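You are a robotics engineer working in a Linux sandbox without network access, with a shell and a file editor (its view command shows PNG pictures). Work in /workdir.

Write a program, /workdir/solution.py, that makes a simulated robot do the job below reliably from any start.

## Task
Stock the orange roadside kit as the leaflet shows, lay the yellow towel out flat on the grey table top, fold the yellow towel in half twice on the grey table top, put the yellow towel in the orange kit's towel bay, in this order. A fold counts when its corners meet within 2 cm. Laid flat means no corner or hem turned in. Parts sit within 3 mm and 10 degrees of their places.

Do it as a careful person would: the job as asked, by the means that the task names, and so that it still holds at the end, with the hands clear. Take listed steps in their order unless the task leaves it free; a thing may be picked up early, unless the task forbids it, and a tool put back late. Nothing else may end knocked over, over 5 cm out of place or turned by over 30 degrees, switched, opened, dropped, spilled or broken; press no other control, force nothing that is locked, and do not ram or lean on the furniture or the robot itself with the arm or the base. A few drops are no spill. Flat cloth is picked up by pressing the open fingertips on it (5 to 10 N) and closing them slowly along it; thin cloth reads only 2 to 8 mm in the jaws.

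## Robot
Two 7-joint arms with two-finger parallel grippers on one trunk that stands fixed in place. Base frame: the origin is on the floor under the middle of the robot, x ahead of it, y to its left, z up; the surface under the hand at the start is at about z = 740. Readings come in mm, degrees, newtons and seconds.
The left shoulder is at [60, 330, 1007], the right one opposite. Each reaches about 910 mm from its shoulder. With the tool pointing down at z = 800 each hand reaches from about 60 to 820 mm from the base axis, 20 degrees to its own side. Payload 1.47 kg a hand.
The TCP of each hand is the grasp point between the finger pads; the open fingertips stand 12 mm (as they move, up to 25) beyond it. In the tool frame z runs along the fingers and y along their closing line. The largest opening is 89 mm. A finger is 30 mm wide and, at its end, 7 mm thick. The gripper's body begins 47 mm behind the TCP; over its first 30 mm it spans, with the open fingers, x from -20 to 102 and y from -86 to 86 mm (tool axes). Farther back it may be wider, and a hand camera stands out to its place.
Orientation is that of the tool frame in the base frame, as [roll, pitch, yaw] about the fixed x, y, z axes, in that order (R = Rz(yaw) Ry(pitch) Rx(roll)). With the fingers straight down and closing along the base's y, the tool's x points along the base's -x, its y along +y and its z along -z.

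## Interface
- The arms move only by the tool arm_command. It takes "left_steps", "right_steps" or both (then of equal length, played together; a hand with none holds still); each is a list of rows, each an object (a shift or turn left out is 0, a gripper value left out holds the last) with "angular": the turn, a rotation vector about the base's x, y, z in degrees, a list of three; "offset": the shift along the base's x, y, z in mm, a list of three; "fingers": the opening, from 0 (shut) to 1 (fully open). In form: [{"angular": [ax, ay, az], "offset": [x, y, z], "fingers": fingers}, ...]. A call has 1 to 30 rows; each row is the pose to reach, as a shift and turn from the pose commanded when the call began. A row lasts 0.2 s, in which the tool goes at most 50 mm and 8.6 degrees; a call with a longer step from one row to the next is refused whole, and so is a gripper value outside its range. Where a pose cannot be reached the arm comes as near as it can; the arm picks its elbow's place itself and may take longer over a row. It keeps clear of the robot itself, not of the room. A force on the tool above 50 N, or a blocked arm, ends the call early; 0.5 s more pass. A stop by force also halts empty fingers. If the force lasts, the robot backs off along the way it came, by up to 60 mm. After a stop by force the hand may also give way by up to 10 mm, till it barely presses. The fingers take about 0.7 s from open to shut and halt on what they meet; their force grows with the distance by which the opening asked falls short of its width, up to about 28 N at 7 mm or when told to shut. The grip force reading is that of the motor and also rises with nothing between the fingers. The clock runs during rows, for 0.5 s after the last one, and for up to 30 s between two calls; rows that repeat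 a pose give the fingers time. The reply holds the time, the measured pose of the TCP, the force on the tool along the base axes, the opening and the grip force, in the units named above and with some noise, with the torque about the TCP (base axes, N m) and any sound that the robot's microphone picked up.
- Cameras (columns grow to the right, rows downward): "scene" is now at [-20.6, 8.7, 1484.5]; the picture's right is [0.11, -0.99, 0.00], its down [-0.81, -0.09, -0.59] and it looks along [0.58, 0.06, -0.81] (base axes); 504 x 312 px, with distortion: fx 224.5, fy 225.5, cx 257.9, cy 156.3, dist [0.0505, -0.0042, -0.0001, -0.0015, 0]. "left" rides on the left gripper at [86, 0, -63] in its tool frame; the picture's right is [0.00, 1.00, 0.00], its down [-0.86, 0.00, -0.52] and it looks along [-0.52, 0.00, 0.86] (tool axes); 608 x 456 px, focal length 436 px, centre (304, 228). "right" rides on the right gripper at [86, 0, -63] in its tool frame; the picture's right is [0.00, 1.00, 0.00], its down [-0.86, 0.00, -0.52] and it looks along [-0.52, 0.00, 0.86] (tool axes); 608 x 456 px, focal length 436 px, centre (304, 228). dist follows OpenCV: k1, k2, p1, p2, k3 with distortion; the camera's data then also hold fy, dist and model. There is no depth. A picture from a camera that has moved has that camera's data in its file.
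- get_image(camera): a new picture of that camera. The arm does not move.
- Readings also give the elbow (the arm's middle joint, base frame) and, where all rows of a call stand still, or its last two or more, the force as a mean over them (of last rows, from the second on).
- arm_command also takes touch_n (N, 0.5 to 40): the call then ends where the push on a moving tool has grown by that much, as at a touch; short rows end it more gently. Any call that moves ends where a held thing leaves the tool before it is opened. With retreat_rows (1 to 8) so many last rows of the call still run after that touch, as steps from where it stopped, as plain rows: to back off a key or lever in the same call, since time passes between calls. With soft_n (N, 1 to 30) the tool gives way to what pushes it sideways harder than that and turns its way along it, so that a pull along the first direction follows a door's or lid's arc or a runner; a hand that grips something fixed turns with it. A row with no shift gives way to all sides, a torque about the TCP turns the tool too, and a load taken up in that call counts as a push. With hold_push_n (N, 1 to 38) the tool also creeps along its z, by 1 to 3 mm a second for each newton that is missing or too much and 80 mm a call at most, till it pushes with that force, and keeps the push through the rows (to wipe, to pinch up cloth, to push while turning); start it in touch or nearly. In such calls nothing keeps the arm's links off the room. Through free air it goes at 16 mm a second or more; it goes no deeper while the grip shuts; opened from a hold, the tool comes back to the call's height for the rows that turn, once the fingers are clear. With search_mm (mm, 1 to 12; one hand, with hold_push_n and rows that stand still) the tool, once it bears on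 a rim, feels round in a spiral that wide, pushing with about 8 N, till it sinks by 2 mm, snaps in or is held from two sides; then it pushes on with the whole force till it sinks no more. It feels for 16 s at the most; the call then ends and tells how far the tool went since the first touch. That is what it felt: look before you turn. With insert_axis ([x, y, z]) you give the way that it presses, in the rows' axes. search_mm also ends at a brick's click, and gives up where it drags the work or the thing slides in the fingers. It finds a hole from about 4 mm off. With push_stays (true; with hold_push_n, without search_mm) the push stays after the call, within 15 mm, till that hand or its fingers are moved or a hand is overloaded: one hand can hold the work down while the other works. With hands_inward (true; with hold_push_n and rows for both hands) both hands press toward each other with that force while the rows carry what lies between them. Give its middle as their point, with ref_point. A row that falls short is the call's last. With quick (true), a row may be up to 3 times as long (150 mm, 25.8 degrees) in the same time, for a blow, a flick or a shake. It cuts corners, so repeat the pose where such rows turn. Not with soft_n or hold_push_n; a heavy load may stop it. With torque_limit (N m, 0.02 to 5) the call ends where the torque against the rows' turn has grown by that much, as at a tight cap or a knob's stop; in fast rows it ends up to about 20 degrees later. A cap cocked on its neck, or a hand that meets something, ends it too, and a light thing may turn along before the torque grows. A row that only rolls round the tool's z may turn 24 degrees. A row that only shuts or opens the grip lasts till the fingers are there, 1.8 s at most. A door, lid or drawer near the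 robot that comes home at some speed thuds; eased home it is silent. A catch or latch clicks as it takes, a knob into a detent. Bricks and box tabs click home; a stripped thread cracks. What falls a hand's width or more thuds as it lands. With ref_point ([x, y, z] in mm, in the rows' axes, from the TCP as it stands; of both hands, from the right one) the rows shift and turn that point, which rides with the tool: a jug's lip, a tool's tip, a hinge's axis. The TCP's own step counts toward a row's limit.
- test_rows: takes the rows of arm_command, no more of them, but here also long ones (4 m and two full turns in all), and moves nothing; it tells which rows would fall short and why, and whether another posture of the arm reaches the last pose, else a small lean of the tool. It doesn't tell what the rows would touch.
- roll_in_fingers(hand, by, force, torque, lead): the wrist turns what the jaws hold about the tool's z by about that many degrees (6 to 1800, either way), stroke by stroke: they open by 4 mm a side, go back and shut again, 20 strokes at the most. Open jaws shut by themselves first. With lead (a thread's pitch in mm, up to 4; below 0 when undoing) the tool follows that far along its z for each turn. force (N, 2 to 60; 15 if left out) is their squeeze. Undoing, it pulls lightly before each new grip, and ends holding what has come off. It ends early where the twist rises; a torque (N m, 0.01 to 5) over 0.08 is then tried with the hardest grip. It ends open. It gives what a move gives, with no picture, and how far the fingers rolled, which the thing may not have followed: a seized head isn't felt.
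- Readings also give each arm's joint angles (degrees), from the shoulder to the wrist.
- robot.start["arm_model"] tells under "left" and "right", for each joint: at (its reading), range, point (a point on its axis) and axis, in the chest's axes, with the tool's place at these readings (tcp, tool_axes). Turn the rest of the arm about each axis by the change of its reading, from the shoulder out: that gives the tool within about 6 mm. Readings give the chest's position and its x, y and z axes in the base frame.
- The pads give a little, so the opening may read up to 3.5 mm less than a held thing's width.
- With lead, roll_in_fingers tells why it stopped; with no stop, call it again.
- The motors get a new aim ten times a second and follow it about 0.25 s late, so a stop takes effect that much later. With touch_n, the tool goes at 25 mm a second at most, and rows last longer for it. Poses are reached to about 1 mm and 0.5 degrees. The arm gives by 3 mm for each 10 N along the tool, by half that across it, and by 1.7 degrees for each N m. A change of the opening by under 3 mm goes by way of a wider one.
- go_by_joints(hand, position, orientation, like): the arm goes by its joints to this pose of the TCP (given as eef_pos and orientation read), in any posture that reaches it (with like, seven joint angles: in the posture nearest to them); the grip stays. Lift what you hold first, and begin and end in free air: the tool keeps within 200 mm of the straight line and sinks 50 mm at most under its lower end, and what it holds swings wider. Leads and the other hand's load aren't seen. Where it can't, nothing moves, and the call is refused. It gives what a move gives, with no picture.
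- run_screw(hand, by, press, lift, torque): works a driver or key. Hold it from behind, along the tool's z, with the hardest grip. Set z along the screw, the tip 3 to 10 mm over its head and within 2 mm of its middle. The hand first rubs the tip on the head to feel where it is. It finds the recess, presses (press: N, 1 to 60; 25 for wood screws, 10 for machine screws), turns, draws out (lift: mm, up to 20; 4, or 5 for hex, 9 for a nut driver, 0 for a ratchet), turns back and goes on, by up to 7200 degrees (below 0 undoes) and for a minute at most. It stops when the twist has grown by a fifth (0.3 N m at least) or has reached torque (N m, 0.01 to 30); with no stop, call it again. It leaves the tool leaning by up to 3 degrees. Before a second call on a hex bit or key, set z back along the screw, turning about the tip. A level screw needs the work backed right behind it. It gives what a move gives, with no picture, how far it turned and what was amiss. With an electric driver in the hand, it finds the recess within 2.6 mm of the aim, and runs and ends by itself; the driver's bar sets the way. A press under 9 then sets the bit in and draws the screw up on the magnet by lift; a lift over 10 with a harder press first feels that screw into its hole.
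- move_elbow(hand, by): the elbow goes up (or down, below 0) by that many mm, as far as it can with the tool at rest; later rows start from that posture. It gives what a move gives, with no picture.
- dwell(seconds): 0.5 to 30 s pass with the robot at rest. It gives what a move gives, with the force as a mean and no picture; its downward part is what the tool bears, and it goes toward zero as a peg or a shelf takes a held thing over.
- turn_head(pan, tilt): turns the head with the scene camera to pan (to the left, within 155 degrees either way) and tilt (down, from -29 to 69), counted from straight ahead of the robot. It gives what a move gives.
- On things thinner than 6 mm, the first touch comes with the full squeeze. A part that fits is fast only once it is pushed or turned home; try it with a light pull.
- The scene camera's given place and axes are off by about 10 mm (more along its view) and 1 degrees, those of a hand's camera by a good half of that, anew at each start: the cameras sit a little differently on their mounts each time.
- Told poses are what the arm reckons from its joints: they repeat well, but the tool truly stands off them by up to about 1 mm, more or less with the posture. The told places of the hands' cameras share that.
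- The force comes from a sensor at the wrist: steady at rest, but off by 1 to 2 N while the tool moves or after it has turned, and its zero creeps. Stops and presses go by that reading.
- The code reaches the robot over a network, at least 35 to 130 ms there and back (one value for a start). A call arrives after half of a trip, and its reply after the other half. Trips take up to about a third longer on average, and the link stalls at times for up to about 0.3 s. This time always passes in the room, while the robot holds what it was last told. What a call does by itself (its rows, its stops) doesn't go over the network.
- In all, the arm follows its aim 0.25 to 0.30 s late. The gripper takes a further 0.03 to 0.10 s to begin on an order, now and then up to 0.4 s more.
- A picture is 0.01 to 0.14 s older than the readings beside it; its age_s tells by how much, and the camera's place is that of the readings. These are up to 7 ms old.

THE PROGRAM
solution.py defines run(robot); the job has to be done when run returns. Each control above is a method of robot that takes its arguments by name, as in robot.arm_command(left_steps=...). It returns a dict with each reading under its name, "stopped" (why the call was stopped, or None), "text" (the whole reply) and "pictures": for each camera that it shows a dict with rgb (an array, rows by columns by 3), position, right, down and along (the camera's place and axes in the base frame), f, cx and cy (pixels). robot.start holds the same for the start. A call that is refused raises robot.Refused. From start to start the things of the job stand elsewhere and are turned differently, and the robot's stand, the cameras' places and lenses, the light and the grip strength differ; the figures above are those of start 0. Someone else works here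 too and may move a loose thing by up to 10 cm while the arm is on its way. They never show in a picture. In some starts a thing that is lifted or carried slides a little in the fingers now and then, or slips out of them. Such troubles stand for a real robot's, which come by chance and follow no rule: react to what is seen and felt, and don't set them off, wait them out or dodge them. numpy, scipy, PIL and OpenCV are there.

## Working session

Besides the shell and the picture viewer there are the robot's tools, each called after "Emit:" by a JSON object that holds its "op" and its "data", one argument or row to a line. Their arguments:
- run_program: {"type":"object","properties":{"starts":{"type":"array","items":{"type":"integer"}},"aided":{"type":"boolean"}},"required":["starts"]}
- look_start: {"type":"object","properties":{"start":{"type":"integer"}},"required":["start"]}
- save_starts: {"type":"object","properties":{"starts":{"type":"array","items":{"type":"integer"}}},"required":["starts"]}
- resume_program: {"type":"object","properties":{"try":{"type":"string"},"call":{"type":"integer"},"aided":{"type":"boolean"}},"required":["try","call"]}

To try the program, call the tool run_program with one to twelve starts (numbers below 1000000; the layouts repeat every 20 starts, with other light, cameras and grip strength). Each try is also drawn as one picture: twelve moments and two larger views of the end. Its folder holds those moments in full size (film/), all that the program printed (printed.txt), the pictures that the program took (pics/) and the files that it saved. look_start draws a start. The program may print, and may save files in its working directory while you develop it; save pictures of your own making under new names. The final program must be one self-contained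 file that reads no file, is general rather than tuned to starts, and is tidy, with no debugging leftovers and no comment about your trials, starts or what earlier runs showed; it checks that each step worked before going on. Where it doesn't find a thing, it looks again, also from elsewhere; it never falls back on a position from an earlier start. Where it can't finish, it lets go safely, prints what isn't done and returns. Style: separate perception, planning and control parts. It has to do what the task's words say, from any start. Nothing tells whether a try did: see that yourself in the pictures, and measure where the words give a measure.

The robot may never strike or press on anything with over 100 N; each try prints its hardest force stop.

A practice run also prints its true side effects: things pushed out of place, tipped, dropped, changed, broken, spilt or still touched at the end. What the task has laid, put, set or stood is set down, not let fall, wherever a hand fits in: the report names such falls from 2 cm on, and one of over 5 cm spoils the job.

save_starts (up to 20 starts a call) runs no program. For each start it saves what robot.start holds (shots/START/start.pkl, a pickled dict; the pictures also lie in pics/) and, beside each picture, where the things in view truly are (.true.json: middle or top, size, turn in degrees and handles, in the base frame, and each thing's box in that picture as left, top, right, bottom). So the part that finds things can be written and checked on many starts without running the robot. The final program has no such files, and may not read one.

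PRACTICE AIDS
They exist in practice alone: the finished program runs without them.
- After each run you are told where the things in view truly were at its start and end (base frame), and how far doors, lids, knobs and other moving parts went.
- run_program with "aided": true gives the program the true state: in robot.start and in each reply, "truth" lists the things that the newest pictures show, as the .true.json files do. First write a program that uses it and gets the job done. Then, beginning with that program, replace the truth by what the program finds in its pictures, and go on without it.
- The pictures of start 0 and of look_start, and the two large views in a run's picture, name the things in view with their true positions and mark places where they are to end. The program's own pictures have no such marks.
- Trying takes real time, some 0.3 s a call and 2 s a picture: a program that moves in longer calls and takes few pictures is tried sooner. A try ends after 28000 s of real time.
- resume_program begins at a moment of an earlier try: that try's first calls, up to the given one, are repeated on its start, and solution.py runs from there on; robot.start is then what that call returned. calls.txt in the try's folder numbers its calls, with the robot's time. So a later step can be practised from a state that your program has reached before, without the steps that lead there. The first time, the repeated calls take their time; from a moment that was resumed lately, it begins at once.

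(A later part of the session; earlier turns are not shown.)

Emit:
{"op": "run_program", "data": {
  "starts": [1020,1021,1024,1026,1029,1030,1031,1034,1036,1039],
  "aided": false
}}

```text
start 1020: the program ran to its end; ended at 1584 s after 889 calls; force stops 0; side effects: rk towel is still touched; picture: runs/065_start1020/film.png
truly, at the start (base frame, mm): green grease pot middle [673.0, -283.0, 767.0], turned 30.0 degrees; red tape roll middle [464.0, -199.0, 758.0], turned 11.0 degrees; spare wheel bearing middle [334.0, -290.0, 750.0], turned -174.0 degrees; yellow paste bottle middle [550.0, -302.0, 783.0], turned -95.0 degrees; gold wheel nut middle [775.0, -177.0, 755.0], turned 112.0 degrees; gold wheel nut middle [632.0, -88.0, 755.0], turned 89.0 degrees; gold wheel nut middle [570.0, -98.0, 755.0], turned -173.0 degrees; blue penlight middle [369.0, -116.0, 778.0], turned -95.0 degrees; yellow towel middle [479.0, 120.0, 756.0], its own corners [[511.0, 234.0, 741.0], [587.0, 104.0, 741.0], [525.0, 56.0, 760.0], [407.0, 116.0, 743.0]], 35% lying open; grey table top top [670.0, 95.0, 740.0], turned -90.0 degrees; orange kit's towel bay top [457.0, 405.0, 744.0], turned -90.0 degrees; spares board middle [529.0, -247.0, 744.0], turned -89.0 degrees; orange kit tray middle [522.0, 405.0, 750.0], turned -90.0 degrees
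truly, at the end (base frame, mm): green grease pot middle [649.0, 472.0, 762.0], turned -86.0 degrees; red tape roll middle [651.0, 405.0, 753.0], turned 71.0 degrees; spare wheel bearing middle [651.0, 339.0, 754.0], turned -127.0 degrees; yellow paste bottle middle [588.0, 487.0, 778.0], turned -91.0 degrees; gold wheel nut middle [588.0, 405.0, 759.0], turned -30.0 degrees; gold wheel nut middle [588.0, 445.0, 759.0], turned 150.0 degrees; gold wheel nut middle [588.0, 364.0, 759.0], turned -30.0 degrees; blue penlight middle [589.0, 322.0, 782.0], turned -50.0 degrees; yellow towel middle [528.0, 74.0, 742.0], its own corners [[382.0, 222.0, 741.0], [391.0, -69.0, 742.0], [642.0, -75.0, 741.0], [658.0, 198.0, 743.0]], 94% lying open; grey table top top [670.0, 95.0, 740.0], turned -90.0 degrees; orange kit's towel bay top [457.0, 405.0, 744.0], turned -90.0 degrees; roadside kit leaflet middle [806.0, 91.0, 873.0], turned -90.0 degrees; spares board middle [529.0, -247.0, 744.0], turned -89.0 degrees; orange kit tray middle [522.0, 405.0, 750.0], turned -90.0 degrees
Setback: the penlight has slipped out of the fingers.
  t845 sheet [130 196] share 0.33 over 30.2 [15 14 11 -6]
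  t846 sheet [130 195] share 0.33 over 31.2 [14 14 10 -4]
  t869 pinch (1.3, 18.0) {'right': 3.2} True
  t889 sheet [254 209] share 0.60 over 17.0 [43 -2 -2 25]
  t913 pinch (1.3, 18.0) {'left': 2.8, 'right': 2.8} True
  t939 sheet [254 291] share 0.86 over 7.5 [ 1  0 10 -1]
  t972 pinch (1.3, 18.0) {'left': 2.8, 'right': 3.2} True
  t998 sheet [295 292] share 1.00 over 3.8 [ 2  1 15  2]
  t1026 sheet [291 293] share 0.99 over 3.6 [ 2  6 11  2]
  t1048 pinch (1.3, 18.0) {'left': 2.4, 'right': 3.2} True
  t1074 sheet [240 292] share 0.81 over 10.6 [ 5  4 -4 13]
  t1098 pinch (1.3, 18.0) {'left': 2.8, 'right': 2.4} True
  t1124 sheet [282 289] share 0.94 over 8.8 [ 5  9  0 18]
  t1145 pinch (1.3, 18.0) {'left': 3.2, 'right': 2.8} True
  t1172 sheet [253 293] share 0.86 over 6.3 [ 5  0 16  1]
  t1203 pinch (1.3, 18.0) {'left': 2.4, 'right': 2.4} True
  t1230 sheet [285 296] share 0.97 over 9.7 [ 4  0 13  4]
  t1260 sheet [290 295] share 0.99 over 5.5 [ 3 10  8  4]
  t1285 sheet [290 294] share 0.98 over 6.0 [3 9 6 4]
  t1309 pinch (1.3, 18.0) {'left': 2.4, 'right': 3.2} True
  t1336 sheet [253 294] share 0.86 over 3.4 [ 8  1  3 13]
  t1358 pinch (1.3, 18.0) {'left': 2.4, 'right': 3.2} True
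  t1385 sheet [271 286] share 0.90 over 7.4 [ 1  8  0 12]
  t1408 pinch (1.3, 18.0) {'left': 2.8, 'right': 2.8} True
  t1434 sheet [295 291] share 1.00 over 3.9 [ 2  3  1 14]
  t1456 sheet [292 294] share 0.99 over 4.2 [ 2  3  1 13]
  t1473 pinch (1.3, 18.0) {'left': 2.4, 'right': 2.4} True
  t1499 sheet [236 288] share 0.79 over 16.1 [10 15  4  0]
  t1514 pinch (1.3, 18.0) {'left': 2.4, 'right': 2.4} True
  t1543 sheet [267 290] share 0.88 over 16.4 [20  3 14  6]
  t1560 pinch (1.3, 18.0) {'left': 2.4, 'right': 2.4} True
TEST CUT OFF by real time at 1583.6

start 1021: the program ran to its end; ended at 1543 s after 1002 calls; force stops 0; side effects: rk towel on the floor; picture: runs/065_start1021/film.png
truly, at the start (base frame, mm): green grease pot middle [578.0, -351.0, 767.0], turned -106.0 degrees; red tape roll middle [473.0, -478.0, 749.0], turned -105.0 degrees; spare wheel bearing middle [736.0, -181.0, 750.0], turned 29.0 degrees; yellow paste bottle middle [526.0, -158.0, 774.0], turned -83.0 degrees; gold wheel nut middle [679.0, -165.0, 755.0], turned -118.0 degrees; gold wheel nut middle [602.0, -467.0, 755.0], turned 33.0 degrees; gold wheel nut middle [432.0, -64.0, 755.0], turned -69.0 degrees; blue penlight middle [409.0, -297.0, 787.0], turned 34.0 degrees; yellow towel middle [516.0, 7.0, 756.0], its own corners [[595.0, 84.0, 741.0], [591.0, -76.0, 741.0], [500.0, -109.0, 741.0], [454.0, 24.0, 741.0]], 36% lying open; grey table top top [720.0, -5.0, 740.0], turned -90.0 degrees; orange kit's towel bay top [507.0, 305.0, 744.0], turned -90.0 degrees; spares board middle [529.0, -314.0, 744.0], turned -89.0 degrees; orange kit tray middle [572.0, 305.0, 750.0], turned -90.0 degrees
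truly, at the end (base frame, mm): green grease pot middle [700.0, 371.0, 762.0], turned -84.0 degrees; red tape roll middle [700.0, 305.0, 753.0], turned -38.0 degrees; spare wheel bearing middle [700.0, 239.0, 754.0], turned 96.0 degrees; yellow paste bottle middle [638.0, 387.0, 778.0], turned -97.0 degrees; gold wheel nut middle [638.0, 346.0, 759.0], turned -30.0 degrees; gold wheel nut middle [639.0, 305.0, 759.0], turned -150.0 degrees; gold wheel nut middle [638.0, 263.0, 759.0], turned -89.0 degrees; blue penlight middle [638.0, 221.0, 782.0], turned 98.0 degrees; yellow towel middle [332.0, 530.0, 12.0], its own corners [[401.0, 541.0, 26.0], [150.0, 491.0, 1.0], [294.0, 567.0, 2.0], [434.0, 563.0, 7.0]], 43% lying open; grey table top top [720.0, -5.0, 740.0], turned -90.0 degrees; orange kit's towel bay top [507.0, 305.0, 744.0], turned -90.0 degrees; spares board middle [529.0, -314.0, 744.0], turned -89.0 degrees; orange kit tray middle [572.0, 305.0, 750.0], turned -90.0 degrees
Setback: the tape roll is no longer where it was seen.
Setback: the tape roll has slipped out of the fingers.
Setback: the wheel nut has slipped out of the fingers.
  t981 sheet [204 150] share 0.35 over 22.8 [13 23  7 15]
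  t1004 pinch (1.3, 18.0) {'right': 3.2} True
Setback: no wheel nut is in sight and within reach.
  t1170 sheet [155 152] share 0.30 over 51.1 [ 0 36 -3 45]
  t1175 sheet [156 154] share 0.30 over 49.6 [-1 37  0 47]
  t1201 pinch (1.3, 18.0) {'left': 2.7} True
Setback: a move ended early: left hand out of reach, approached as far as the arm can.
Setback: the towel is not in sight.
Setback: the towel is not in sight.
Setback: the towel is not in sight.
Setback: the towel is not in sight.
Setback: the towel is not in sight.
Setback: the towel is not in sight.
Not done: lay the towel out flat, fold the towel twice, put the towel in its bay.

start 1024: the program ran to its end; ended at 1034 s after 610 calls; force stops 0; side effects: none; picture: runs/065_start1024/film.png
truly, at the start (base frame, mm): green grease pot middle [556.0, -367.0, 758.0], turned 11.0 degrees; red tape roll middle [458.0, -326.0, 749.0], turned 109.0 degrees; spare wheel bearing middle [707.0, -235.0, 750.0], turned 116.0 degrees; yellow paste bottle middle [620.0, -164.0, 783.0], turned -56.0 degrees; gold wheel nut middle [452.0, -57.0, 755.0], turned 16.0 degrees; gold wheel nut middle [377.0, -178.0, 764.0], turned -109.0 degrees; gold wheel nut middle [575.0, -129.0, 764.0], turned 52.0 degrees; blue penlight middle [327.0, -261.0, 787.0], turned -67.0 degrees; yellow towel middle [530.0, 93.0, 755.0], its own corners [[605.0, 175.0, 741.0], [614.0, 21.0, 741.0], [534.0, -5.0, 741.0], [454.0, 129.0, 741.0]], 35% lying open; grey table top top [620.0, 95.0, 740.0], turned -90.0 degrees; orange kit's towel bay top [407.0, 405.0, 744.0], turned -90.0 degrees; spares board middle [478.0, -196.0, 744.0], turned -92.0 degrees; orange kit tray middle [472.0, 405.0, 750.0], turned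 -90.0 degrees; roadside kit leaflet middle [792.0, 78.0, 873.0], turned -91.0 degrees
truly, at the end (base frame, mm): green grease pot middle [601.0, 471.0, 762.0], turned -88.0 degrees; red tape roll middle [601.0, 405.0, 753.0], turned -145.0 degrees; spare wheel bearing middle [600.0, 339.0, 754.0], turned -172.0 degrees; yellow paste bottle middle [539.0, 487.0, 778.0], turned -86.0 degrees; gold wheel nut middle [538.0, 362.0, 759.0], turned 149.0 degrees; gold wheel nut middle [539.0, 404.0, 759.0], turned 30.0 degrees; gold wheel nut middle [538.0, 445.0, 759.0], turned 148.0 degrees; blue penlight middle [537.0, 321.0, 782.0], turned -8.0 degrees; yellow towel middle [397.0, 399.0, 748.0], its own corners [[322.0, 330.0, 747.0], [323.0, 335.0, 750.0], [329.0, 337.0, 745.0], [330.0, 329.0, 746.0]], 27% lying open; grey table top top [620.0, 95.0, 740.0], turned -90.0 degrees; orange kit's towel bay top [407.0, 405.0, 744.0], turned -90.0 degrees; orange kit tray middle [472.0, 405.0, 750.0], turned -90.0 degrees; spares board middle [478.0, -196.0, 744.0], turned -92.0 degrees
  t657 sheet [204 139] share 0.34 over 20.3 [15 22 -3 20]
  t660 sheet [203 139] share 0.34 over 20.2 [15 22 -3 20]
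  t685 pinch (1.3, 18.0) {'right': 3.1} True
  t703 sheet [219 150] share 0.38 over 22.1 [28 13 -3  6]
  t726 pinch (1.3, 18.0) {'left': 3.1, 'right': 3.1} True
  t760 sheet [217 195] share 0.53 over 74.7 [ 5  3 80 -8]
  t785 pinch (1.3, 18.0) {'left': 2.7, 'right': 2.3} True
  t809 sheet [292 288] share 0.98 over 5.1 [2 1 2 1]
  t849 sheet [291 289] share 0.98 over 5.6 [2 2 0 1]
  t884 pinch (1.4, 3.6) {'left': 2.7, 'right': 2.7} True
  t902 sheet [145 294] share 0.50 over 2.8 [3 1 1 3]
  t930 pinch (1.4, 9.0) {'left': 3.9} True
  t942 pinch (4.1, 9.5) {'right': 7.4} True
  t972 sheet [150 150] share 0.26 over 5.2 [2 5 5 3]
  t994 pinch (2.2, 12.0) {'left': 5.5} True
  t1003 sheet [150 151] share 0.26 over 2.3 [1 2 3 5]
The job is done.

start 1026: the program ran to its end; ended at 1102 s after 639 calls; force stops 0; side effects: none; picture: runs/065_start1026/film.png
truly, at the start (base frame, mm): green grease pot middle [456.0, -196.0, 767.0], turned 120.0 degrees; red tape roll middle [792.0, -237.0, 749.0], turned 77.0 degrees; spare wheel bearing middle [727.0, -320.0, 750.0], turned -34.0 degrees; yellow paste bottle middle [445.0, -412.0, 774.0], turned 178.0 degrees; gold wheel nut middle [516.0, -391.0, 755.0], turned 69.0 degrees; gold wheel nut middle [371.0, -321.0, 764.0], turned -61.0 degrees; gold wheel nut middle [675.0, -130.0, 755.0], turned 51.0 degrees; blue penlight middle [690.0, -398.0, 778.0], turned 30.0 degrees; yellow towel middle [468.0, 3.0, 755.0], its own corners [[546.0, 80.0, 741.0], [539.0, -78.0, 741.0], [451.0, -109.0, 741.0], [393.0, 37.0, 742.0]], 37% lying open; grey table top top [670.0, 45.0, 740.0], turned -90.0 degrees; orange kit's towel bay top [457.0, 355.0, 744.0], turned -90.0 degrees; spares board middle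 [510.0, -255.0, 744.0], turned -90.0 degrees; orange kit tray middle [522.0, 355.0, 750.0], turned -90.0 degrees
truly, at the end (base frame, mm): green grease pot middle [651.0, 421.0, 762.0], turned -90.0 degrees; red tape roll middle [650.0, 355.0, 753.0], turned 141.0 degrees; spare wheel bearing middle [650.0, 289.0, 754.0], turned 15.0 degrees; yellow paste bottle middle [589.0, 438.0, 778.0], turned -90.0 degrees; gold wheel nut middle [587.0, 354.0, 759.0], turned -90.0 degrees; gold wheel nut middle [589.0, 396.0, 759.0], turned 30.0 degrees; gold wheel nut middle [588.0, 314.0, 759.0], turned 29.0 degrees; blue penlight middle [588.0, 271.0, 782.0], turned 107.0 degrees; yellow towel middle [447.0, 350.0, 748.0], its own corners [[376.0, 282.0, 750.0], [378.0, 278.0, 748.0], [379.0, 278.0, 747.0], [376.0, 285.0, 745.0]], 28% lying open; grey table top top [670.0, 45.0, 740.0], turned -90.0 degrees; orange kit's towel bay top [457.0, 355.0, 744.0], turned -90.0 degrees; orange kit tray middle [522.0, 355.0, 750.0], turned -90.0 degrees; spares board middle [510.0, -255.0, 744.0], turned -90.0 degrees
  t721 sheet [183 142] share 0.35 over 41.1 [ 9  7  7 14]
  t723 sheet [184 143] share 0.35 over 40.5 [ 8  7  7 14]
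  t744 pinch (1.3, 18.0) {'right': 2.5} True
  t762 sheet [243 178] share 0.54 over 31.1 [30 -9  9  7]
  t783 pinch (1.3, 18.0) {'left': 2.9, 'right': 2.9} True
  t811 sheet [256 288] share 0.85 over 5.2 [1 3 3 7]
  t832 pinch (1.3, 18.0) {'left': 2.5, 'right': 3.2} True
  t860 sheet [294 292] share 1.00 over 3.0 [0 2 0 3]
  t899 pinch (1.4, 3.6) {'left': 2.9, 'right': 3.2} True
  t918 sheet [146 297] share 0.50 over 2.3 [2 2 0 2]
  t944 pinch (1.4, 9.0) {'left': 1.4} False
  t974 sheet [145 290] share 0.49 over 5.4 [4 3 1 4]
  t1000 pinch (1.4, 9.0) {'left': 4.0} True
  t1015 pinch (4.1, 9.5) {'right': 7.2} True
  t1042 sheet [146 150] share 0.26 over 3.1 [3 1 2 1]
  t1058 pinch (2.2, 12.0) {'left': 5.0} True
  t1071 sheet [148 152] share 0.26 over 2.0 [2 1 3 4]
The job is done.

start 1029: the program ran to its end; ended at 921 s after 569 calls; force stops 0; side effects: none; picture: runs/065_start1029/film.png
truly, at the start (base frame, mm): green grease pot middle [637.0, -389.0, 758.0], turned -173.0 degrees; red tape roll middle [796.0, -310.0, 749.0], turned -134.0 degrees; spare wheel bearing middle [750.0, -127.0, 750.0], turned 118.0 degrees; yellow paste bottle middle [600.0, -226.0, 783.0], turned 165.0 degrees; gold wheel nut middle [481.0, -64.0, 755.0], turned 26.0 degrees; gold wheel nut middle [711.0, -69.0, 755.0], turned 101.0 degrees; gold wheel nut middle [609.0, -275.0, 764.0], turned 115.0 degrees; blue penlight middle [657.0, -257.0, 787.0], turned 10.0 degrees; yellow towel middle [570.0, 150.0, 757.0], its own corners [[613.0, 254.0, 741.0], [670.0, 114.0, 741.0], [608.0, 45.0, 741.0], [487.0, 127.0, 741.0]], 36% lying open; grey table top top [720.0, 95.0, 740.0], turned -90.0 degrees; orange kit's towel bay top [507.0, 405.0, 744.0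], turned -90.0 degrees; spares board middle [560.0, -205.0, 744.0], turned -90.0 degrees; orange kit tray middle [572.0, 405.0, 750.0], turned -90.0 degrees
truly, at the end (base frame, mm): green grease pot middle [700.0, 472.0, 762.0], turned -90.0 degrees; red tape roll middle [700.0, 406.0, 753.0], turned -81.0 degrees; spare wheel bearing middle [457.0, -171.0, 768.0], turned -117.0 degrees; yellow paste bottle middle [600.0, -226.0, 783.0], turned 165.0 degrees; gold wheel nut middle [481.0, -64.0, 755.0], turned 26.0 degrees; gold wheel nut middle [711.0, -69.0, 755.0], turned 101.0 degrees; gold wheel nut middle [609.0, -275.0, 764.0], turned 115.0 degrees; blue penlight middle [657.0, -257.0, 787.0], turned 10.0 degrees; yellow towel middle [598.0, 224.0, 753.0], its own corners [[639.0, 205.0, 741.0], [681.0, 118.0, 741.0], [586.0, 210.0, 741.0], [483.0, 214.0, 741.0]], 35% lying open; grey table top top [720.0, 95.0, 740.0], turned -90.0 degrees; orange kit's towel bay top [507.0, 405.0, 744.0], turned -90.0 degrees; orange kit tray middle [572.0, 405.0, 750.0], turned -90.0 degrees
Setback: the bearing has slipped out of the fingers.
Setback: the bearing is no longer where it was seen.
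  t538 sheet [199 138] share 0.34 over 26.5 [ 1 22 -4 18]
  t558 pinch (1.3, 18.0) {'left': 3.2} True
Setback: no bearing is in sight and within reach.
Setback: no bearing is in sight and within reach.
  t695 sheet [232 132] share 0.41 over 55.5 [ 25 -10  26  -1]
  t711 pinch (1.3, 18.0) {'left': 6.4} True
Setback: no bearing is in sight and within reach.
Setback: no bearing is in sight and within reach.
  t839 sheet [187 116] share 0.28 over 44.5 [ 0 22 19 23]
  t856 pinch (1.3, 18.0) {'left': 2.8} True
Setback: no bearing is in sight and within reach.
Setback: no bearing is in sight and within reach.
Not done: stock the kit, lay the towel out flat, fold the towel twice, put the towel in its bay.

start 1030: the program ran to its end; ended at 1385 s after 830 calls; force stops 0; side effects: none; picture: runs/065_start1030/film.png
truly, at the start (base frame, mm): green grease pot middle [312.0, -256.0, 764.0], turned -8.0 degrees; red tape roll middle [522.0, -520.0, 749.0], turned 96.0 degrees; spare wheel bearing middle [620.0, -326.0, 756.0], turned -131.0 degrees; yellow paste bottle middle [604.0, -496.0, 774.0], turned 63.0 degrees; gold wheel nut middle [419.0, -475.0, 755.0], turned -121.0 degrees; gold wheel nut middle [431.0, -364.0, 764.0], turned -80.0 degrees; gold wheel nut middle [641.0, -217.0, 755.0], turned -47.0 degrees; blue penlight middle [370.0, -519.0, 778.0], turned 18.0 degrees; yellow towel middle [486.0, -63.0, 754.0], its own corners [[509.0, 43.0, 741.0], [605.0, -84.0, 741.0], [531.0, -170.0, 741.0], [427.0, -82.0, 741.0]], 38% lying open; grey table top top [620.0, -55.0, 740.0], turned -90.0 degrees; orange kit's towel bay top [407.0, 255.0, 744.0], turned -90.0 degrees; spares board middle [460.0, -355.0, 744.0], turned -90.0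 degrees; orange kit tray middle [472.0, 255.0, 750.0], turned -90.0 degrees; roadside kit leaflet middle [781.0, -172.0, 873.0], turned -89.0 degrees
truly, at the end (base frame, mm): green grease pot middle [601.0, 321.0, 762.0], turned -89.0 degrees; red tape roll middle [601.0, 255.0, 753.0], turned -154.0 degrees; spare wheel bearing middle [600.0, 189.0, 754.0], turned -23.0 degrees; yellow paste bottle middle [539.0, 337.0, 778.0], turned -92.0 degrees; gold wheel nut middle [538.0, 213.0, 759.0], turned -91.0 degrees; gold wheel nut middle [539.0, 295.0, 759.0], turned 29.0 degrees; gold wheel nut middle [538.0, 254.0, 759.0], turned -90.0 degrees; blue penlight middle [538.0, 172.0, 782.0], turned 88.0 degrees; yellow towel middle [397.0, 250.0, 748.0], its own corners [[328.0, 191.0, 745.0], [323.0, 188.0, 755.0], [320.0, 182.0, 748.0], [325.0, 182.0, 746.0]], 27% lying open; grey table top top [620.0, -55.0, 740.0], turned -90.0 degrees; orange kit's towel bay top [407.0, 255.0, 744.0], turned -90.0 degrees; spares board middle [460.0, -355.0, 744.0], turned -90.0 degrees; orange kit tray middle [472.0, 255.0, 750.0], turned -90.0 degrees
Setback: the grease pot has slipped out of the fingers.
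Setback: the grease pot has slipped out of the fingers.
Setback: the penlight has slipped out of the fingers.
  t993 sheet [210 149] share 0.36 over 20.2 [12 19  5 19]
  t994 sheet [210 149] share 0.36 over 21.4 [12 18  5 19]
  t1019 pinch (1.3, 18.0) {'right': 3.1} True
  t1041 sheet [222 178] share 0.47 over 29.3 [26 28 -7 25]
  t1070 pinch (1.3, 18.0) {'left': 2.9, 'right': 2.9} True
  t1098 sheet [236 292] share 0.80 over 19.7 [15  5  6 -6]
  t1124 pinch (1.3, 18.0) {'left': 2.9, 'right': 2.9} True
  t1149 sheet [294 293] share 1.00 over 2.8 [3 1 4 1]
  t1190 sheet [293 293] share 1.00 over 2.9 [0 1 4 1]
  t1223 pinch (1.4, 3.6) {'left': 3.1, 'right': 2.9} True
  t1244 sheet [146 296] share 0.50 over 3.0 [3 0 0 3]
  t1269 pinch (1.4, 9.0) {'left': 4.3} True
  t1284 pinch (4.1, 9.5) {'right': 7.2} True
  t1312 sheet [148 150] share 0.26 over 4.7 [2 2 4 3]
  t1334 pinch (2.2, 12.0) {'left': 5.3} True
  t1350 sheet [149 152] share 0.26 over 3.2 [1 1 2 4]
The job is done.

start 1031: the program ran to its end; ended at 1475 s after 872 calls; force stops 0; side effects: none; picture: runs/065_start1031/film.png
truly, at the start (base frame, mm): green grease pot middle [728.0, -222.0, 758.0], turned -143.0 degrees; red tape roll middle [525.0, -259.0, 758.0], turned 175.0 degrees; spare wheel bearing middle [372.0, -404.0, 750.0], turned -124.0 degrees; yellow paste bottle middle [527.0, -357.0, 752.0], turned -175.0 degrees; gold wheel nut middle [577.0, -397.0, 755.0], turned -158.0 degrees; gold wheel nut middle [566.0, -156.0, 764.0], turned 19.0 degrees; gold wheel nut middle [526.0, -174.0, 764.0], turned 87.0 degrees; blue penlight middle [444.0, -119.0, 778.0], turned 112.0 degrees; yellow towel middle [589.0, -6.0, 754.0], its own corners [[638.0, 92.0, 741.0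], [696.0, -49.0, 741.0], [629.0, -96.0, 749.0], [512.0, -25.0, 741.0]], 39% lying open; grey table top top [670.0, 45.0, 740.0], turned -90.0 degrees; orange kit's towel bay top [457.0, 355.0, 744.0], turned -90.0 degrees; orange kit tray middle [522.0, 355.0, 750.0], turned -90.0 degrees; spares board middle [531.0, -237.0, 744.0], turned -85.0 degrees
truly, at the end (base frame, mm): green grease pot middle [650.0, 421.0, 762.0], turned -85.0 degrees; red tape roll middle [650.0, 355.0, 753.0], turned -124.0 degrees; spare wheel bearing middle [650.0, 290.0, 754.0], turned -22.0 degrees; yellow paste bottle middle [589.0, 437.0, 778.0], turned -87.0 degrees; gold wheel nut middle [589.0, 313.0, 759.0], turned 151.0 degrees; gold wheel nut middle [589.0, 395.0, 759.0], turned 155.0 degrees; gold wheel nut middle [587.0, 355.0, 759.0], turned -149.0 degrees; blue penlight middle [587.0, 272.0, 782.0], turned 150.0 degrees; yellow towel middle [451.0, 351.0, 748.0], its own corners [[384.0, 280.0, 746.0], [382.0, 285.0, 745.0], [385.0, 282.0, 751.0], [383.0, 280.0, 748.0]], 26% lying open; grey table top top [670.0, 45.0, 740.0], turned -90.0 degrees; orange kit's towel bay top [457.0, 355.0, 744.0], turned -90.0 degrees; orange kit tray middle [522.0, 355.0, 750.0], turned -90.0 degrees; spares board middle [531.0, -237.0, 744.0], turned -85.0 degrees
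Setback: the bearing has slipped out of the fingers.
  t722 sheet [215 148] share 0.37 over 19.2 [15 19 -2 16]
  t724 sheet [215 148] share 0.37 over 19.4 [15 19 -3 16]
  t742 pinch (1.3, 18.0) {'left': 3.1} True
  t771 sheet [170 128] share 0.29 over 33.4 [ 24 -12  40   2]
  t789 pinch (1.3, 18.0) {'right': 3.1} True
  t810 sheet [193 244] share 0.54 over 18.7 [27  0 26 39]
  t834 pinch (1.3, 18.0) {'left': 4.4, 'right': 2.7} True
  t859 sheet [218 262] share 0.68 over 29.8 [ 28 -18  13   0]
  t880 pinch (1.3, 18.0) {'left': 2.7, 'right': 2.7} True
  t907 sheet [294 289] share 0.98 over 4.2 [ 4  2 28  1]
  t934 sheet [294 291] share 0.99 over 3.4 [3 2 5 0]
  t983 sheet [294 292] share 0.99 over 3.0 [3 1 3 0]
  t1025 pinch (1.3, 18.0) {'left': 2.4, 'right': 2.7} True
  t1054 sheet [256 294] share 0.87 over 2.5 [23  4  1  0]
  t1073 pinch (1.3, 18.0) {'left': 2.7, 'right': 3.1} True
  t1098 sheet [294 293] share 1.00 over 2.8 [18  2  1  0]
  t1120 sheet [294 294] share 1.00 over 3.2 [14  2  2  2]
  t1140 pinch (1.3, 18.0) {'left': 2.7, 'right': 2.7} True
  t1166 sheet [255 294] share 0.87 over 2.6 [ 1 12  2 13]
  t1192 pinch (1.3, 18.0) {'left': 2.4, 'right': 3.1} True
  t1218 sheet [293 294] share 1.00 over 5.2 [ 3 11  4  3]
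  t1240 sheet [293 294] share 1.00 over 3.1 [3 2 4 4]
  t1290 sheet [292 294] share 0.99 over 3.4 [3 7 2 5]
  t1324 pinch (1.4, 3.6) {'left': 2.7, 'right': 3.1} True
  t1344 sheet [146 296] share 0.50 over 1.5 [3 1 0 4]
  t1372 pinch (1.4, 9.0) {'left': 4.1} True
  t1386 pinch (4.1, 9.5) {'right': 7.1} True
  t1415 sheet [147 149] share 0.26 over 2.8 [4 1 3 2]
  t1430 pinch (2.2, 12.0) {'left': 5.1} True
  t1443 sheet [148 150] share 0.26 over 2.3 [3 0 4 2]
The job is done.

start 1034: the program ran to its end; ended at 946 s after 547 calls; force stops 0; side effects: none; picture: runs/065_start1034/film.png
truly, at the start (base frame, mm): green grease pot middle [599.0, -232.0, 767.0], turned -77.0 degrees; red tape roll middle [508.0, -126.0, 758.0], turned -31.0 degrees; spare wheel bearing middle [324.0, 18.0, 751.0], turned 123.0 degrees; yellow paste bottle middle [602.0, -64.0, 774.0], turned -141.0 degrees; gold wheel nut middle [444.0, -215.0, 764.0], turned 78.0 degrees; gold wheel nut middle [591.0, -329.0, 755.0], turned 19.0 degrees; gold wheel nut middle [313.0, -265.0, 764.0], turned 106.0 degrees; blue penlight middle [434.0, -344.0, 778.0], turned -78.0 degrees; yellow towel middle [448.0, 81.0, 755.0], its own corners [[499.0, 184.0, 741.0], [559.0, 44.0, 741.0], [481.0, -13.0, 760.0], [361.0, 64.0, 741.0]], 37% lying open; grey table top top [620.0, 95.0, 740.0], turned -90.0 degrees; orange kit's towel bay top [407.0, 405.0, 744.0], turned -90.0 degrees; orange kit tray middle [472.0, 405.0, 750.0], turned -90.0 degrees; spares board middle [460.0, -205.0, 744.0], turned -90.0 degrees; roadside kit leaflet middle [766.0, 14.0, 873.0], turned -87.0 degrees
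truly, at the end (base frame, mm): green grease pot middle [600.0, 471.0, 762.0], turned -88.0 degrees; red tape roll middle [600.0, 404.0, 753.0], turned 29.0 degrees; spare wheel bearing middle [601.0, 339.0, 754.0], turned 138.0 degrees; yellow paste bottle middle [538.0, 486.0, 778.0], turned -90.0 degrees; gold wheel nut middle [538.0, 444.0, 759.0], turned 150.0 degrees; gold wheel nut middle [538.0, 403.0, 759.0], turned 150.0 degrees; gold wheel nut middle [538.0, 361.0, 759.0], turned -90.0 degrees; blue penlight middle [537.0, 322.0, 782.0], turned 5.0 degrees; yellow towel middle [401.0, 398.0, 748.0], its own corners [[336.0, 331.0, 745.0], [337.0, 325.0, 750.0], [334.0, 324.0, 748.0], [336.0, 325.0, 747.0]], 26% lying open; grey table top top [620.0, 95.0, 740.0], turned -90.0 degrees; orange kit's towel bay top [407.0, 405.0, 744.0], turned -90.0 degrees; orange kit tray middle [472.0, 405.0, 750.0], turned -90.0 degrees; spares board middle [460.0, -205.0, 744.0], turned -90.0 degrees
  t614 sheet [213 138] share 0.35 over 20.4 [18 13  0  7]
  t615 sheet [213 138] share 0.35 over 20.3 [18 14  0  7]
  t633 pinch (1.3, 18.0) {'right': 2.9} True
  t653 sheet [249 184] share 0.52 over 20.7 [34 -1 12 29]
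  t678 pinch (1.3, 18.0) {'left': 2.9, 'right': 2.9} True
  t707 sheet [255 290] share 0.86 over 3.8 [4 0 6 0]
  t733 pinch (1.3, 18.0) {'left': 3.1, 'right': 3.1} True
  t760 sheet [295 293] share 1.00 over 2.3 [3 1 4 3]
  t794 pinch (1.4, 3.6) {'left': 2.9, 'right': 2.9} True
  t812 sheet [146 297] share 0.50 over 2.2 [2 0 1 5]
  t838 pinch (1.4, 9.0) {'left': 4.8} True
  t851 pinch (4.1, 9.5) {'right': 7.7} True
  t881 sheet [147 150] share 0.26 over 1.7 [2 0 3 1]
  t902 pinch (2.2, 12.0) {'left': 4.8} True
  t912 sheet [149 150] share 0.26 over 2.2 [2 1 3 1]
The job is done.

start 1036: the program ran to its end; ended at 1090 s after 634 calls; force stops 0; side effects: none; picture: runs/065_start1036/film.png
truly, at the start (base frame, mm): green grease pot middle [653.0, -117.0, 758.0], turned 72.0 degrees; red tape roll middle [651.0, -293.0, 749.0], turned 108.0 degrees; spare wheel bearing middle [325.0, -44.0, 750.0], turned -40.0 degrees; yellow paste bottle middle [291.0, -193.0, 774.0], turned 66.0 degrees; gold wheel nut middle [386.0, -81.0, 755.0], turned -50.0 degrees; gold wheel nut middle [464.0, -368.0, 755.0], turned -110.0 degrees; gold wheel nut middle [391.0, -366.0, 755.0], turned 100.0 degrees; blue penlight middle [389.0, -146.0, 787.0], turned 103.0 degrees; yellow towel middle [458.0, 109.0, 755.0], its own corners [[530.0, 195.0, 741.0], [560.0, 50.0, 741.0], [466.0, -3.0, 741.0], [378.0, 102.0, 741.0]], 39% lying open; grey table top top [620.0, 95.0, 740.0], turned -90.0 degrees; orange kit's towel bay top [407.0, 405.0, 744.0], turned -90.0 degrees; spares board middle [460.0, -205.0, 744.0], turned -90.0 degrees; orange kit tray middle [472.0, 405.0, 750.0], turned -90.0 degrees
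truly, at the end (base frame, mm): green grease pot middle [599.0, 472.0, 762.0], turned -91.0 degrees; red tape roll middle [601.0, 406.0, 753.0], turned -177.0 degrees; spare wheel bearing middle [601.0, 339.0, 754.0], turned -8.0 degrees; yellow paste bottle middle [537.0, 488.0, 778.0], turned -92.0 degrees; gold wheel nut middle [537.0, 445.0, 759.0], turned -83.0 degrees; gold wheel nut middle [537.0, 364.0, 759.0], turned 30.0 degrees; gold wheel nut middle [538.0, 405.0, 759.0], turned -89.0 degrees; blue penlight middle [539.0, 322.0, 782.0], turned 168.0 degrees; yellow towel middle [398.0, 398.0, 748.0], its own corners [[330.0, 327.0, 746.0], [329.0, 331.0, 745.0], [329.0, 329.0, 751.0], [331.0, 324.0, 747.0]], 27% lying open; grey table top top [620.0, 95.0, 740.0], turned -90.0 degrees; orange kit's towel bay top [407.0, 405.0, 744.0], turned -90.0 degrees; orange kit tray middle [472.0, 405.0, 750.0], turned -90.0 degrees; spares board middle [460.0, -205.0, 744.0], turned -90.0 degrees
  t647 sheet [203 140] share 0.36 over 33.7 [15  2 -1  9]
  t651 sheet [205 141] share 0.36 over 31.5 [15  4 -1 10]
  t675 pinch (1.3, 18.0) {'right': 3.2} True
  t693 sheet [276 207] share 0.62 over 16.7 [48 17 15 32]
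  t717 pinch (1.3, 18.0) {'left': 3.2, 'right': 2.3} True
  t748 sheet [183 245] share 0.52 over 18.5 [ 3  0 31 14]
  t771 pinch (1.3, 18.0) {'left': 2.3, 'right': 2.8} True
  t804 sheet [263 237] share 0.73 over 27.1 [ 3 -2  4  1]
  t826 pinch (1.3, 18.0) {'left': 6.4, 'right': 3.2} True
  t853 sheet [294 238] share 0.82 over 4.0 [ 2 -1 -2  2]
  t874 pinch (1.3, 18.0) {'left': 2.8, 'right': 2.8} True
  t899 sheet [293 293] share 0.99 over 3.8 [2 2 2 4]
  t935 pinch (1.4, 3.6) {'left': 2.8, 'right': 2.8} True
  t954 sheet [146 297] share 0.50 over 2.4 [3 1 1 2]
  t981 pinch (1.4, 9.0) {'left': 4.4} True
  t993 pinch (4.1, 9.5) {'right': 7.6} True
  t1021 sheet [147 150] share 0.26 over 2.2 [1 1 2 1]
  t1048 pinch (2.2, 12.0) {'left': 4.8} True
  t1058 sheet [148 151] share 0.26 over 2.6 [2 1 2 3]
The job is done.

start 1039: the program ran to its end; ended at 938 s after 561 calls; force stops 0; side effects: none; picture: runs/065_start1039/film.png
truly, at the start (base frame, mm): green grease pot middle [387.0, -54.0, 759.0], turned -171.0 degrees; red tape roll middle [447.0, -409.0, 749.0], turned -8.0 degrees; spare wheel bearing middle [649.0, -236.0, 759.0], turned 7.0 degrees; yellow paste bottle middle [586.0, -131.0, 774.0], turned -123.0 degrees; gold wheel nut middle [729.0, -386.0, 755.0], turned 147.0 degrees; gold wheel nut middle [507.0, -272.0, 764.0], turned -11.0 degrees; gold wheel nut middle [418.0, -125.0, 755.0], turned 160.0 degrees; blue penlight middle [357.0, -116.0, 778.0], turned -118.0 degrees; yellow towel middle [473.0, 63.0, 755.0], its own corners [[515.0, 165.0, 741.0], [582.0, 24.0, 741.0], [515.0, -34.0, 751.0], [388.0, 40.0, 741.0]], 38% lying open; grey table top top [670.0, 45.0, 740.0], turned -90.0 degrees; orange kit's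 towel bay top [457.0, 355.0, 744.0], turned -90.0 degrees; spares board middle [523.0, -254.0, 744.0], turned -90.0 degrees; orange kit tray middle [522.0, 355.0, 750.0], turned -90.0 degrees
truly, at the end (base frame, mm): green grease pot middle [650.0, 421.0, 762.0], turned -90.0 degrees; red tape roll middle [650.0, 355.0, 753.0], turned 83.0 degrees; spare wheel bearing middle [650.0, 289.0, 754.0], turned 83.0 degrees; yellow paste bottle middle [588.0, 437.0, 778.0], turned -90.0 degrees; gold wheel nut middle [588.0, 314.0, 759.0], turned 150.0 degrees; gold wheel nut middle [588.0, 395.0, 759.0], turned 90.0 degrees; gold wheel nut middle [588.0, 353.0, 759.0], turned -90.0 degrees; blue penlight middle [588.0, 272.0, 782.0], turned -57.0 degrees; yellow towel middle [445.0, 336.0, 749.0], its own corners [[373.0, 269.0, 749.0], [378.0, 265.0, 748.0], [379.0, 264.0, 747.0], [380.0, 270.0, 745.0]], 26% lying open; grey table top top [670.0, 45.0, 740.0], turned -90.0 degrees; orange kit's towel bay top [457.0, 355.0, 744.0], turned -90.0 degrees; orange kit tray middle [522.0, 355.0, 750.0], turned -90.0 degrees; spares board middle [523.0, -254.0, 744.0], turned -90.0 degrees
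  t601 sheet [198 137] share 0.36 over 35.6 [20  7  1  7]
  t602 sheet [202 138] share 0.36 over 32.1 [20 10 -2  7]
  t625 pinch (1.3, 18.0) {'right': 2.4} True
  t644 sheet [260 194] share 0.57 over 21.8 [40 -1 18 14]
  t669 pinch (1.3, 18.0) {'left': 4.0, 'right': 2.8} True
  t695 sheet [196 286] share 0.67 over 37.9 [-2  1  2 21]
  t724 pinch (1.3, 18.0) {'left': 2.8, 'right': 3.2} True
  t751 sheet [293 292] share 0.99 over 2.5 [2 2 0 5]
  t791 pinch (1.4, 3.6) {'left': 2.8, 'right': 2.8} True
  t810 sheet [146 295] share 0.50 over 2.7 [2 1 0 2]
  t836 pinch (1.4, 9.0) {'left': 1.6} True
  t848 pinch (4.1, 9.5) {'right': 7.2} True
  t876 sheet [148 150] share 0.26 over 3.8 [ 5  3 19  1]
  t892 pinch (2.2, 12.0) {'left': 3.2} True
  t906 sheet [148 150] share 0.25 over 2.8 [ 4  1 20  3]
The job is done.
```

```bash
cd /workdir; cat src/*.py > solution.py; cmp solution.py /tmp/solution065_tidy.py; cp -r src /tmp/src065; grep -n "def shake_out" -A24 src/i_towel.py; grep -n "def put_down" -A18 src/i_towel.py; grep -n "def shak\|SHAKE" src/*.py; awk '$0 ~ /./' runs/065_start1021/calls.txt | grep -n " 12[0-3][0-9]\.[0-9]" | cut -c1-260 | head -40
```

```text
149:    def shake_out(self, sheet):
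150-        """Trail the towel, each time by the end that hung lowest, until it lies at full length; gives its ends."""
151-        ends, sheet = None, by_free_corners(sheet)
152-        for _ in range(3):
153-            head = self.trail(sheet, self.bench.middle, (60, -60), LONG_TRAIL)
154-            if head is None:
155-                break
156-            sheet = self.look_at_all(self.bench.middle)
157-            tail = max(sheet.outline, key=lambda point: norm(point - head))
158-            ends, sheet = (tail, head), by_corners_near(sheet, tail)
159-            if norm(tail - head) > 320:
160-                break
161-        return ends
162-
163-    def draw_out(self, hand, grip, goal):
164-        """Draw a corner out of a heap; gives from where to where."""
165-        self.rig.park(OTHER[hand])
166-        if not self.pinch({hand: grip}, CORNER_PINCH):
167-            return None
168-        self.rig.move(stroke({hand: goal}, 0.0, 0, ((0, 55, 0),)), speed=25)
169-        self.unpinch([hand])
170-        return grip.spot, goal.spot
171-
172-    def relay(self, grips, way, how=CORNER_PINCH):
173-        """Hang the towel from two grips, draw it taut, and trail it onto the table; gives where the grips end."""
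120:    def put_down(self):
121-        """Lower whatever cloth the hands hold onto the table and let go of it."""
122-        rig = self.rig
123-        holding = [hand for hand in HANDS if rig.is_pinching(hand)]
124-        if len(holding) == 1:
125-            rig.park(OTHER[holding[0]])
126-        if holding:
127-            middle = np.mean([rig.pose(hand).p[:2] for hand in holding], axis=0)
128-            grips = {hand: Grip(rig.pose(hand).p[:2] - middle, tool_yaw(rig.pose(hand).R)) for hand in holding}
129-            height = max(rig.pose(holding[0]).p[2] - TABLE_Z, 120)
130-            rig.glide(stroke(grips, self.bench.middle, 0, ((-80, height, 0), (30, 45, 0))), speed=25)
131-            self.release(holding, 50)
132-
133-    def trail(self, sheet, middle, ways, points):
134-        """Let the towel hang from one corner, and lay it down in a line; gives where that corner ends."""
135-        hand, grip, _ = drawing_grips(sheet, self.bench, self.unreached) or (None, None, None)
136-        if not hand:
137-            return None
138-        self.rig.park(OTHER[hand])
src/i_towel.py:149:    def shake_out(self, sheet):
695:695 1200.1 s arm_command
696:696 1201.1 s arm_command
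697:697 1206.9 s arm_command
698:698 1211.3 s arm_command
699:699 1212.4 s turn_head
700:700 1212.5 s get_image
701:701 1216.9 s arm_command
702:702 1217.0 s get_image
703:703 1217.1 s get_image
704:704 1218.9 s arm_command
705:705 1219.0 s get_image
706:706 1219.1 s get_image
707:707 1221.0 s arm_command
708:708 1221.0 s get_image
709:709 1221.1 s get_image
710:710 1223.2 s arm_command
711:711 1223.2 s get_image
712:712 1223.3 s get_image
713:713 1225.4 s arm_command
714:714 1225.5 s get_image
715:715 1225.6 s get_image
716:716 1227.2 s arm_command
717:717 1227.3 s get_image
718:718 1227.4 s get_image
719:719 1229.2 s arm_command
720:720 1229.2 s get_image
721:721 1229.3 s get_image
722:722 1230.8 s arm_command
723:723 1230.9 s get_image
724:724 1233.0 s go_by_joints
725:725 1234.9 s arm_command
726:726 1234.9 s get_image
727:727 1235.0 s get_image
728:728 1236.7 s arm_command
729:729 1236.8 s get_image
730:730 1236.9 s get_image
731:731 1238.5 s arm_command
732:732 1238.6 s get_image
733:733 1238.7 s get_image
```

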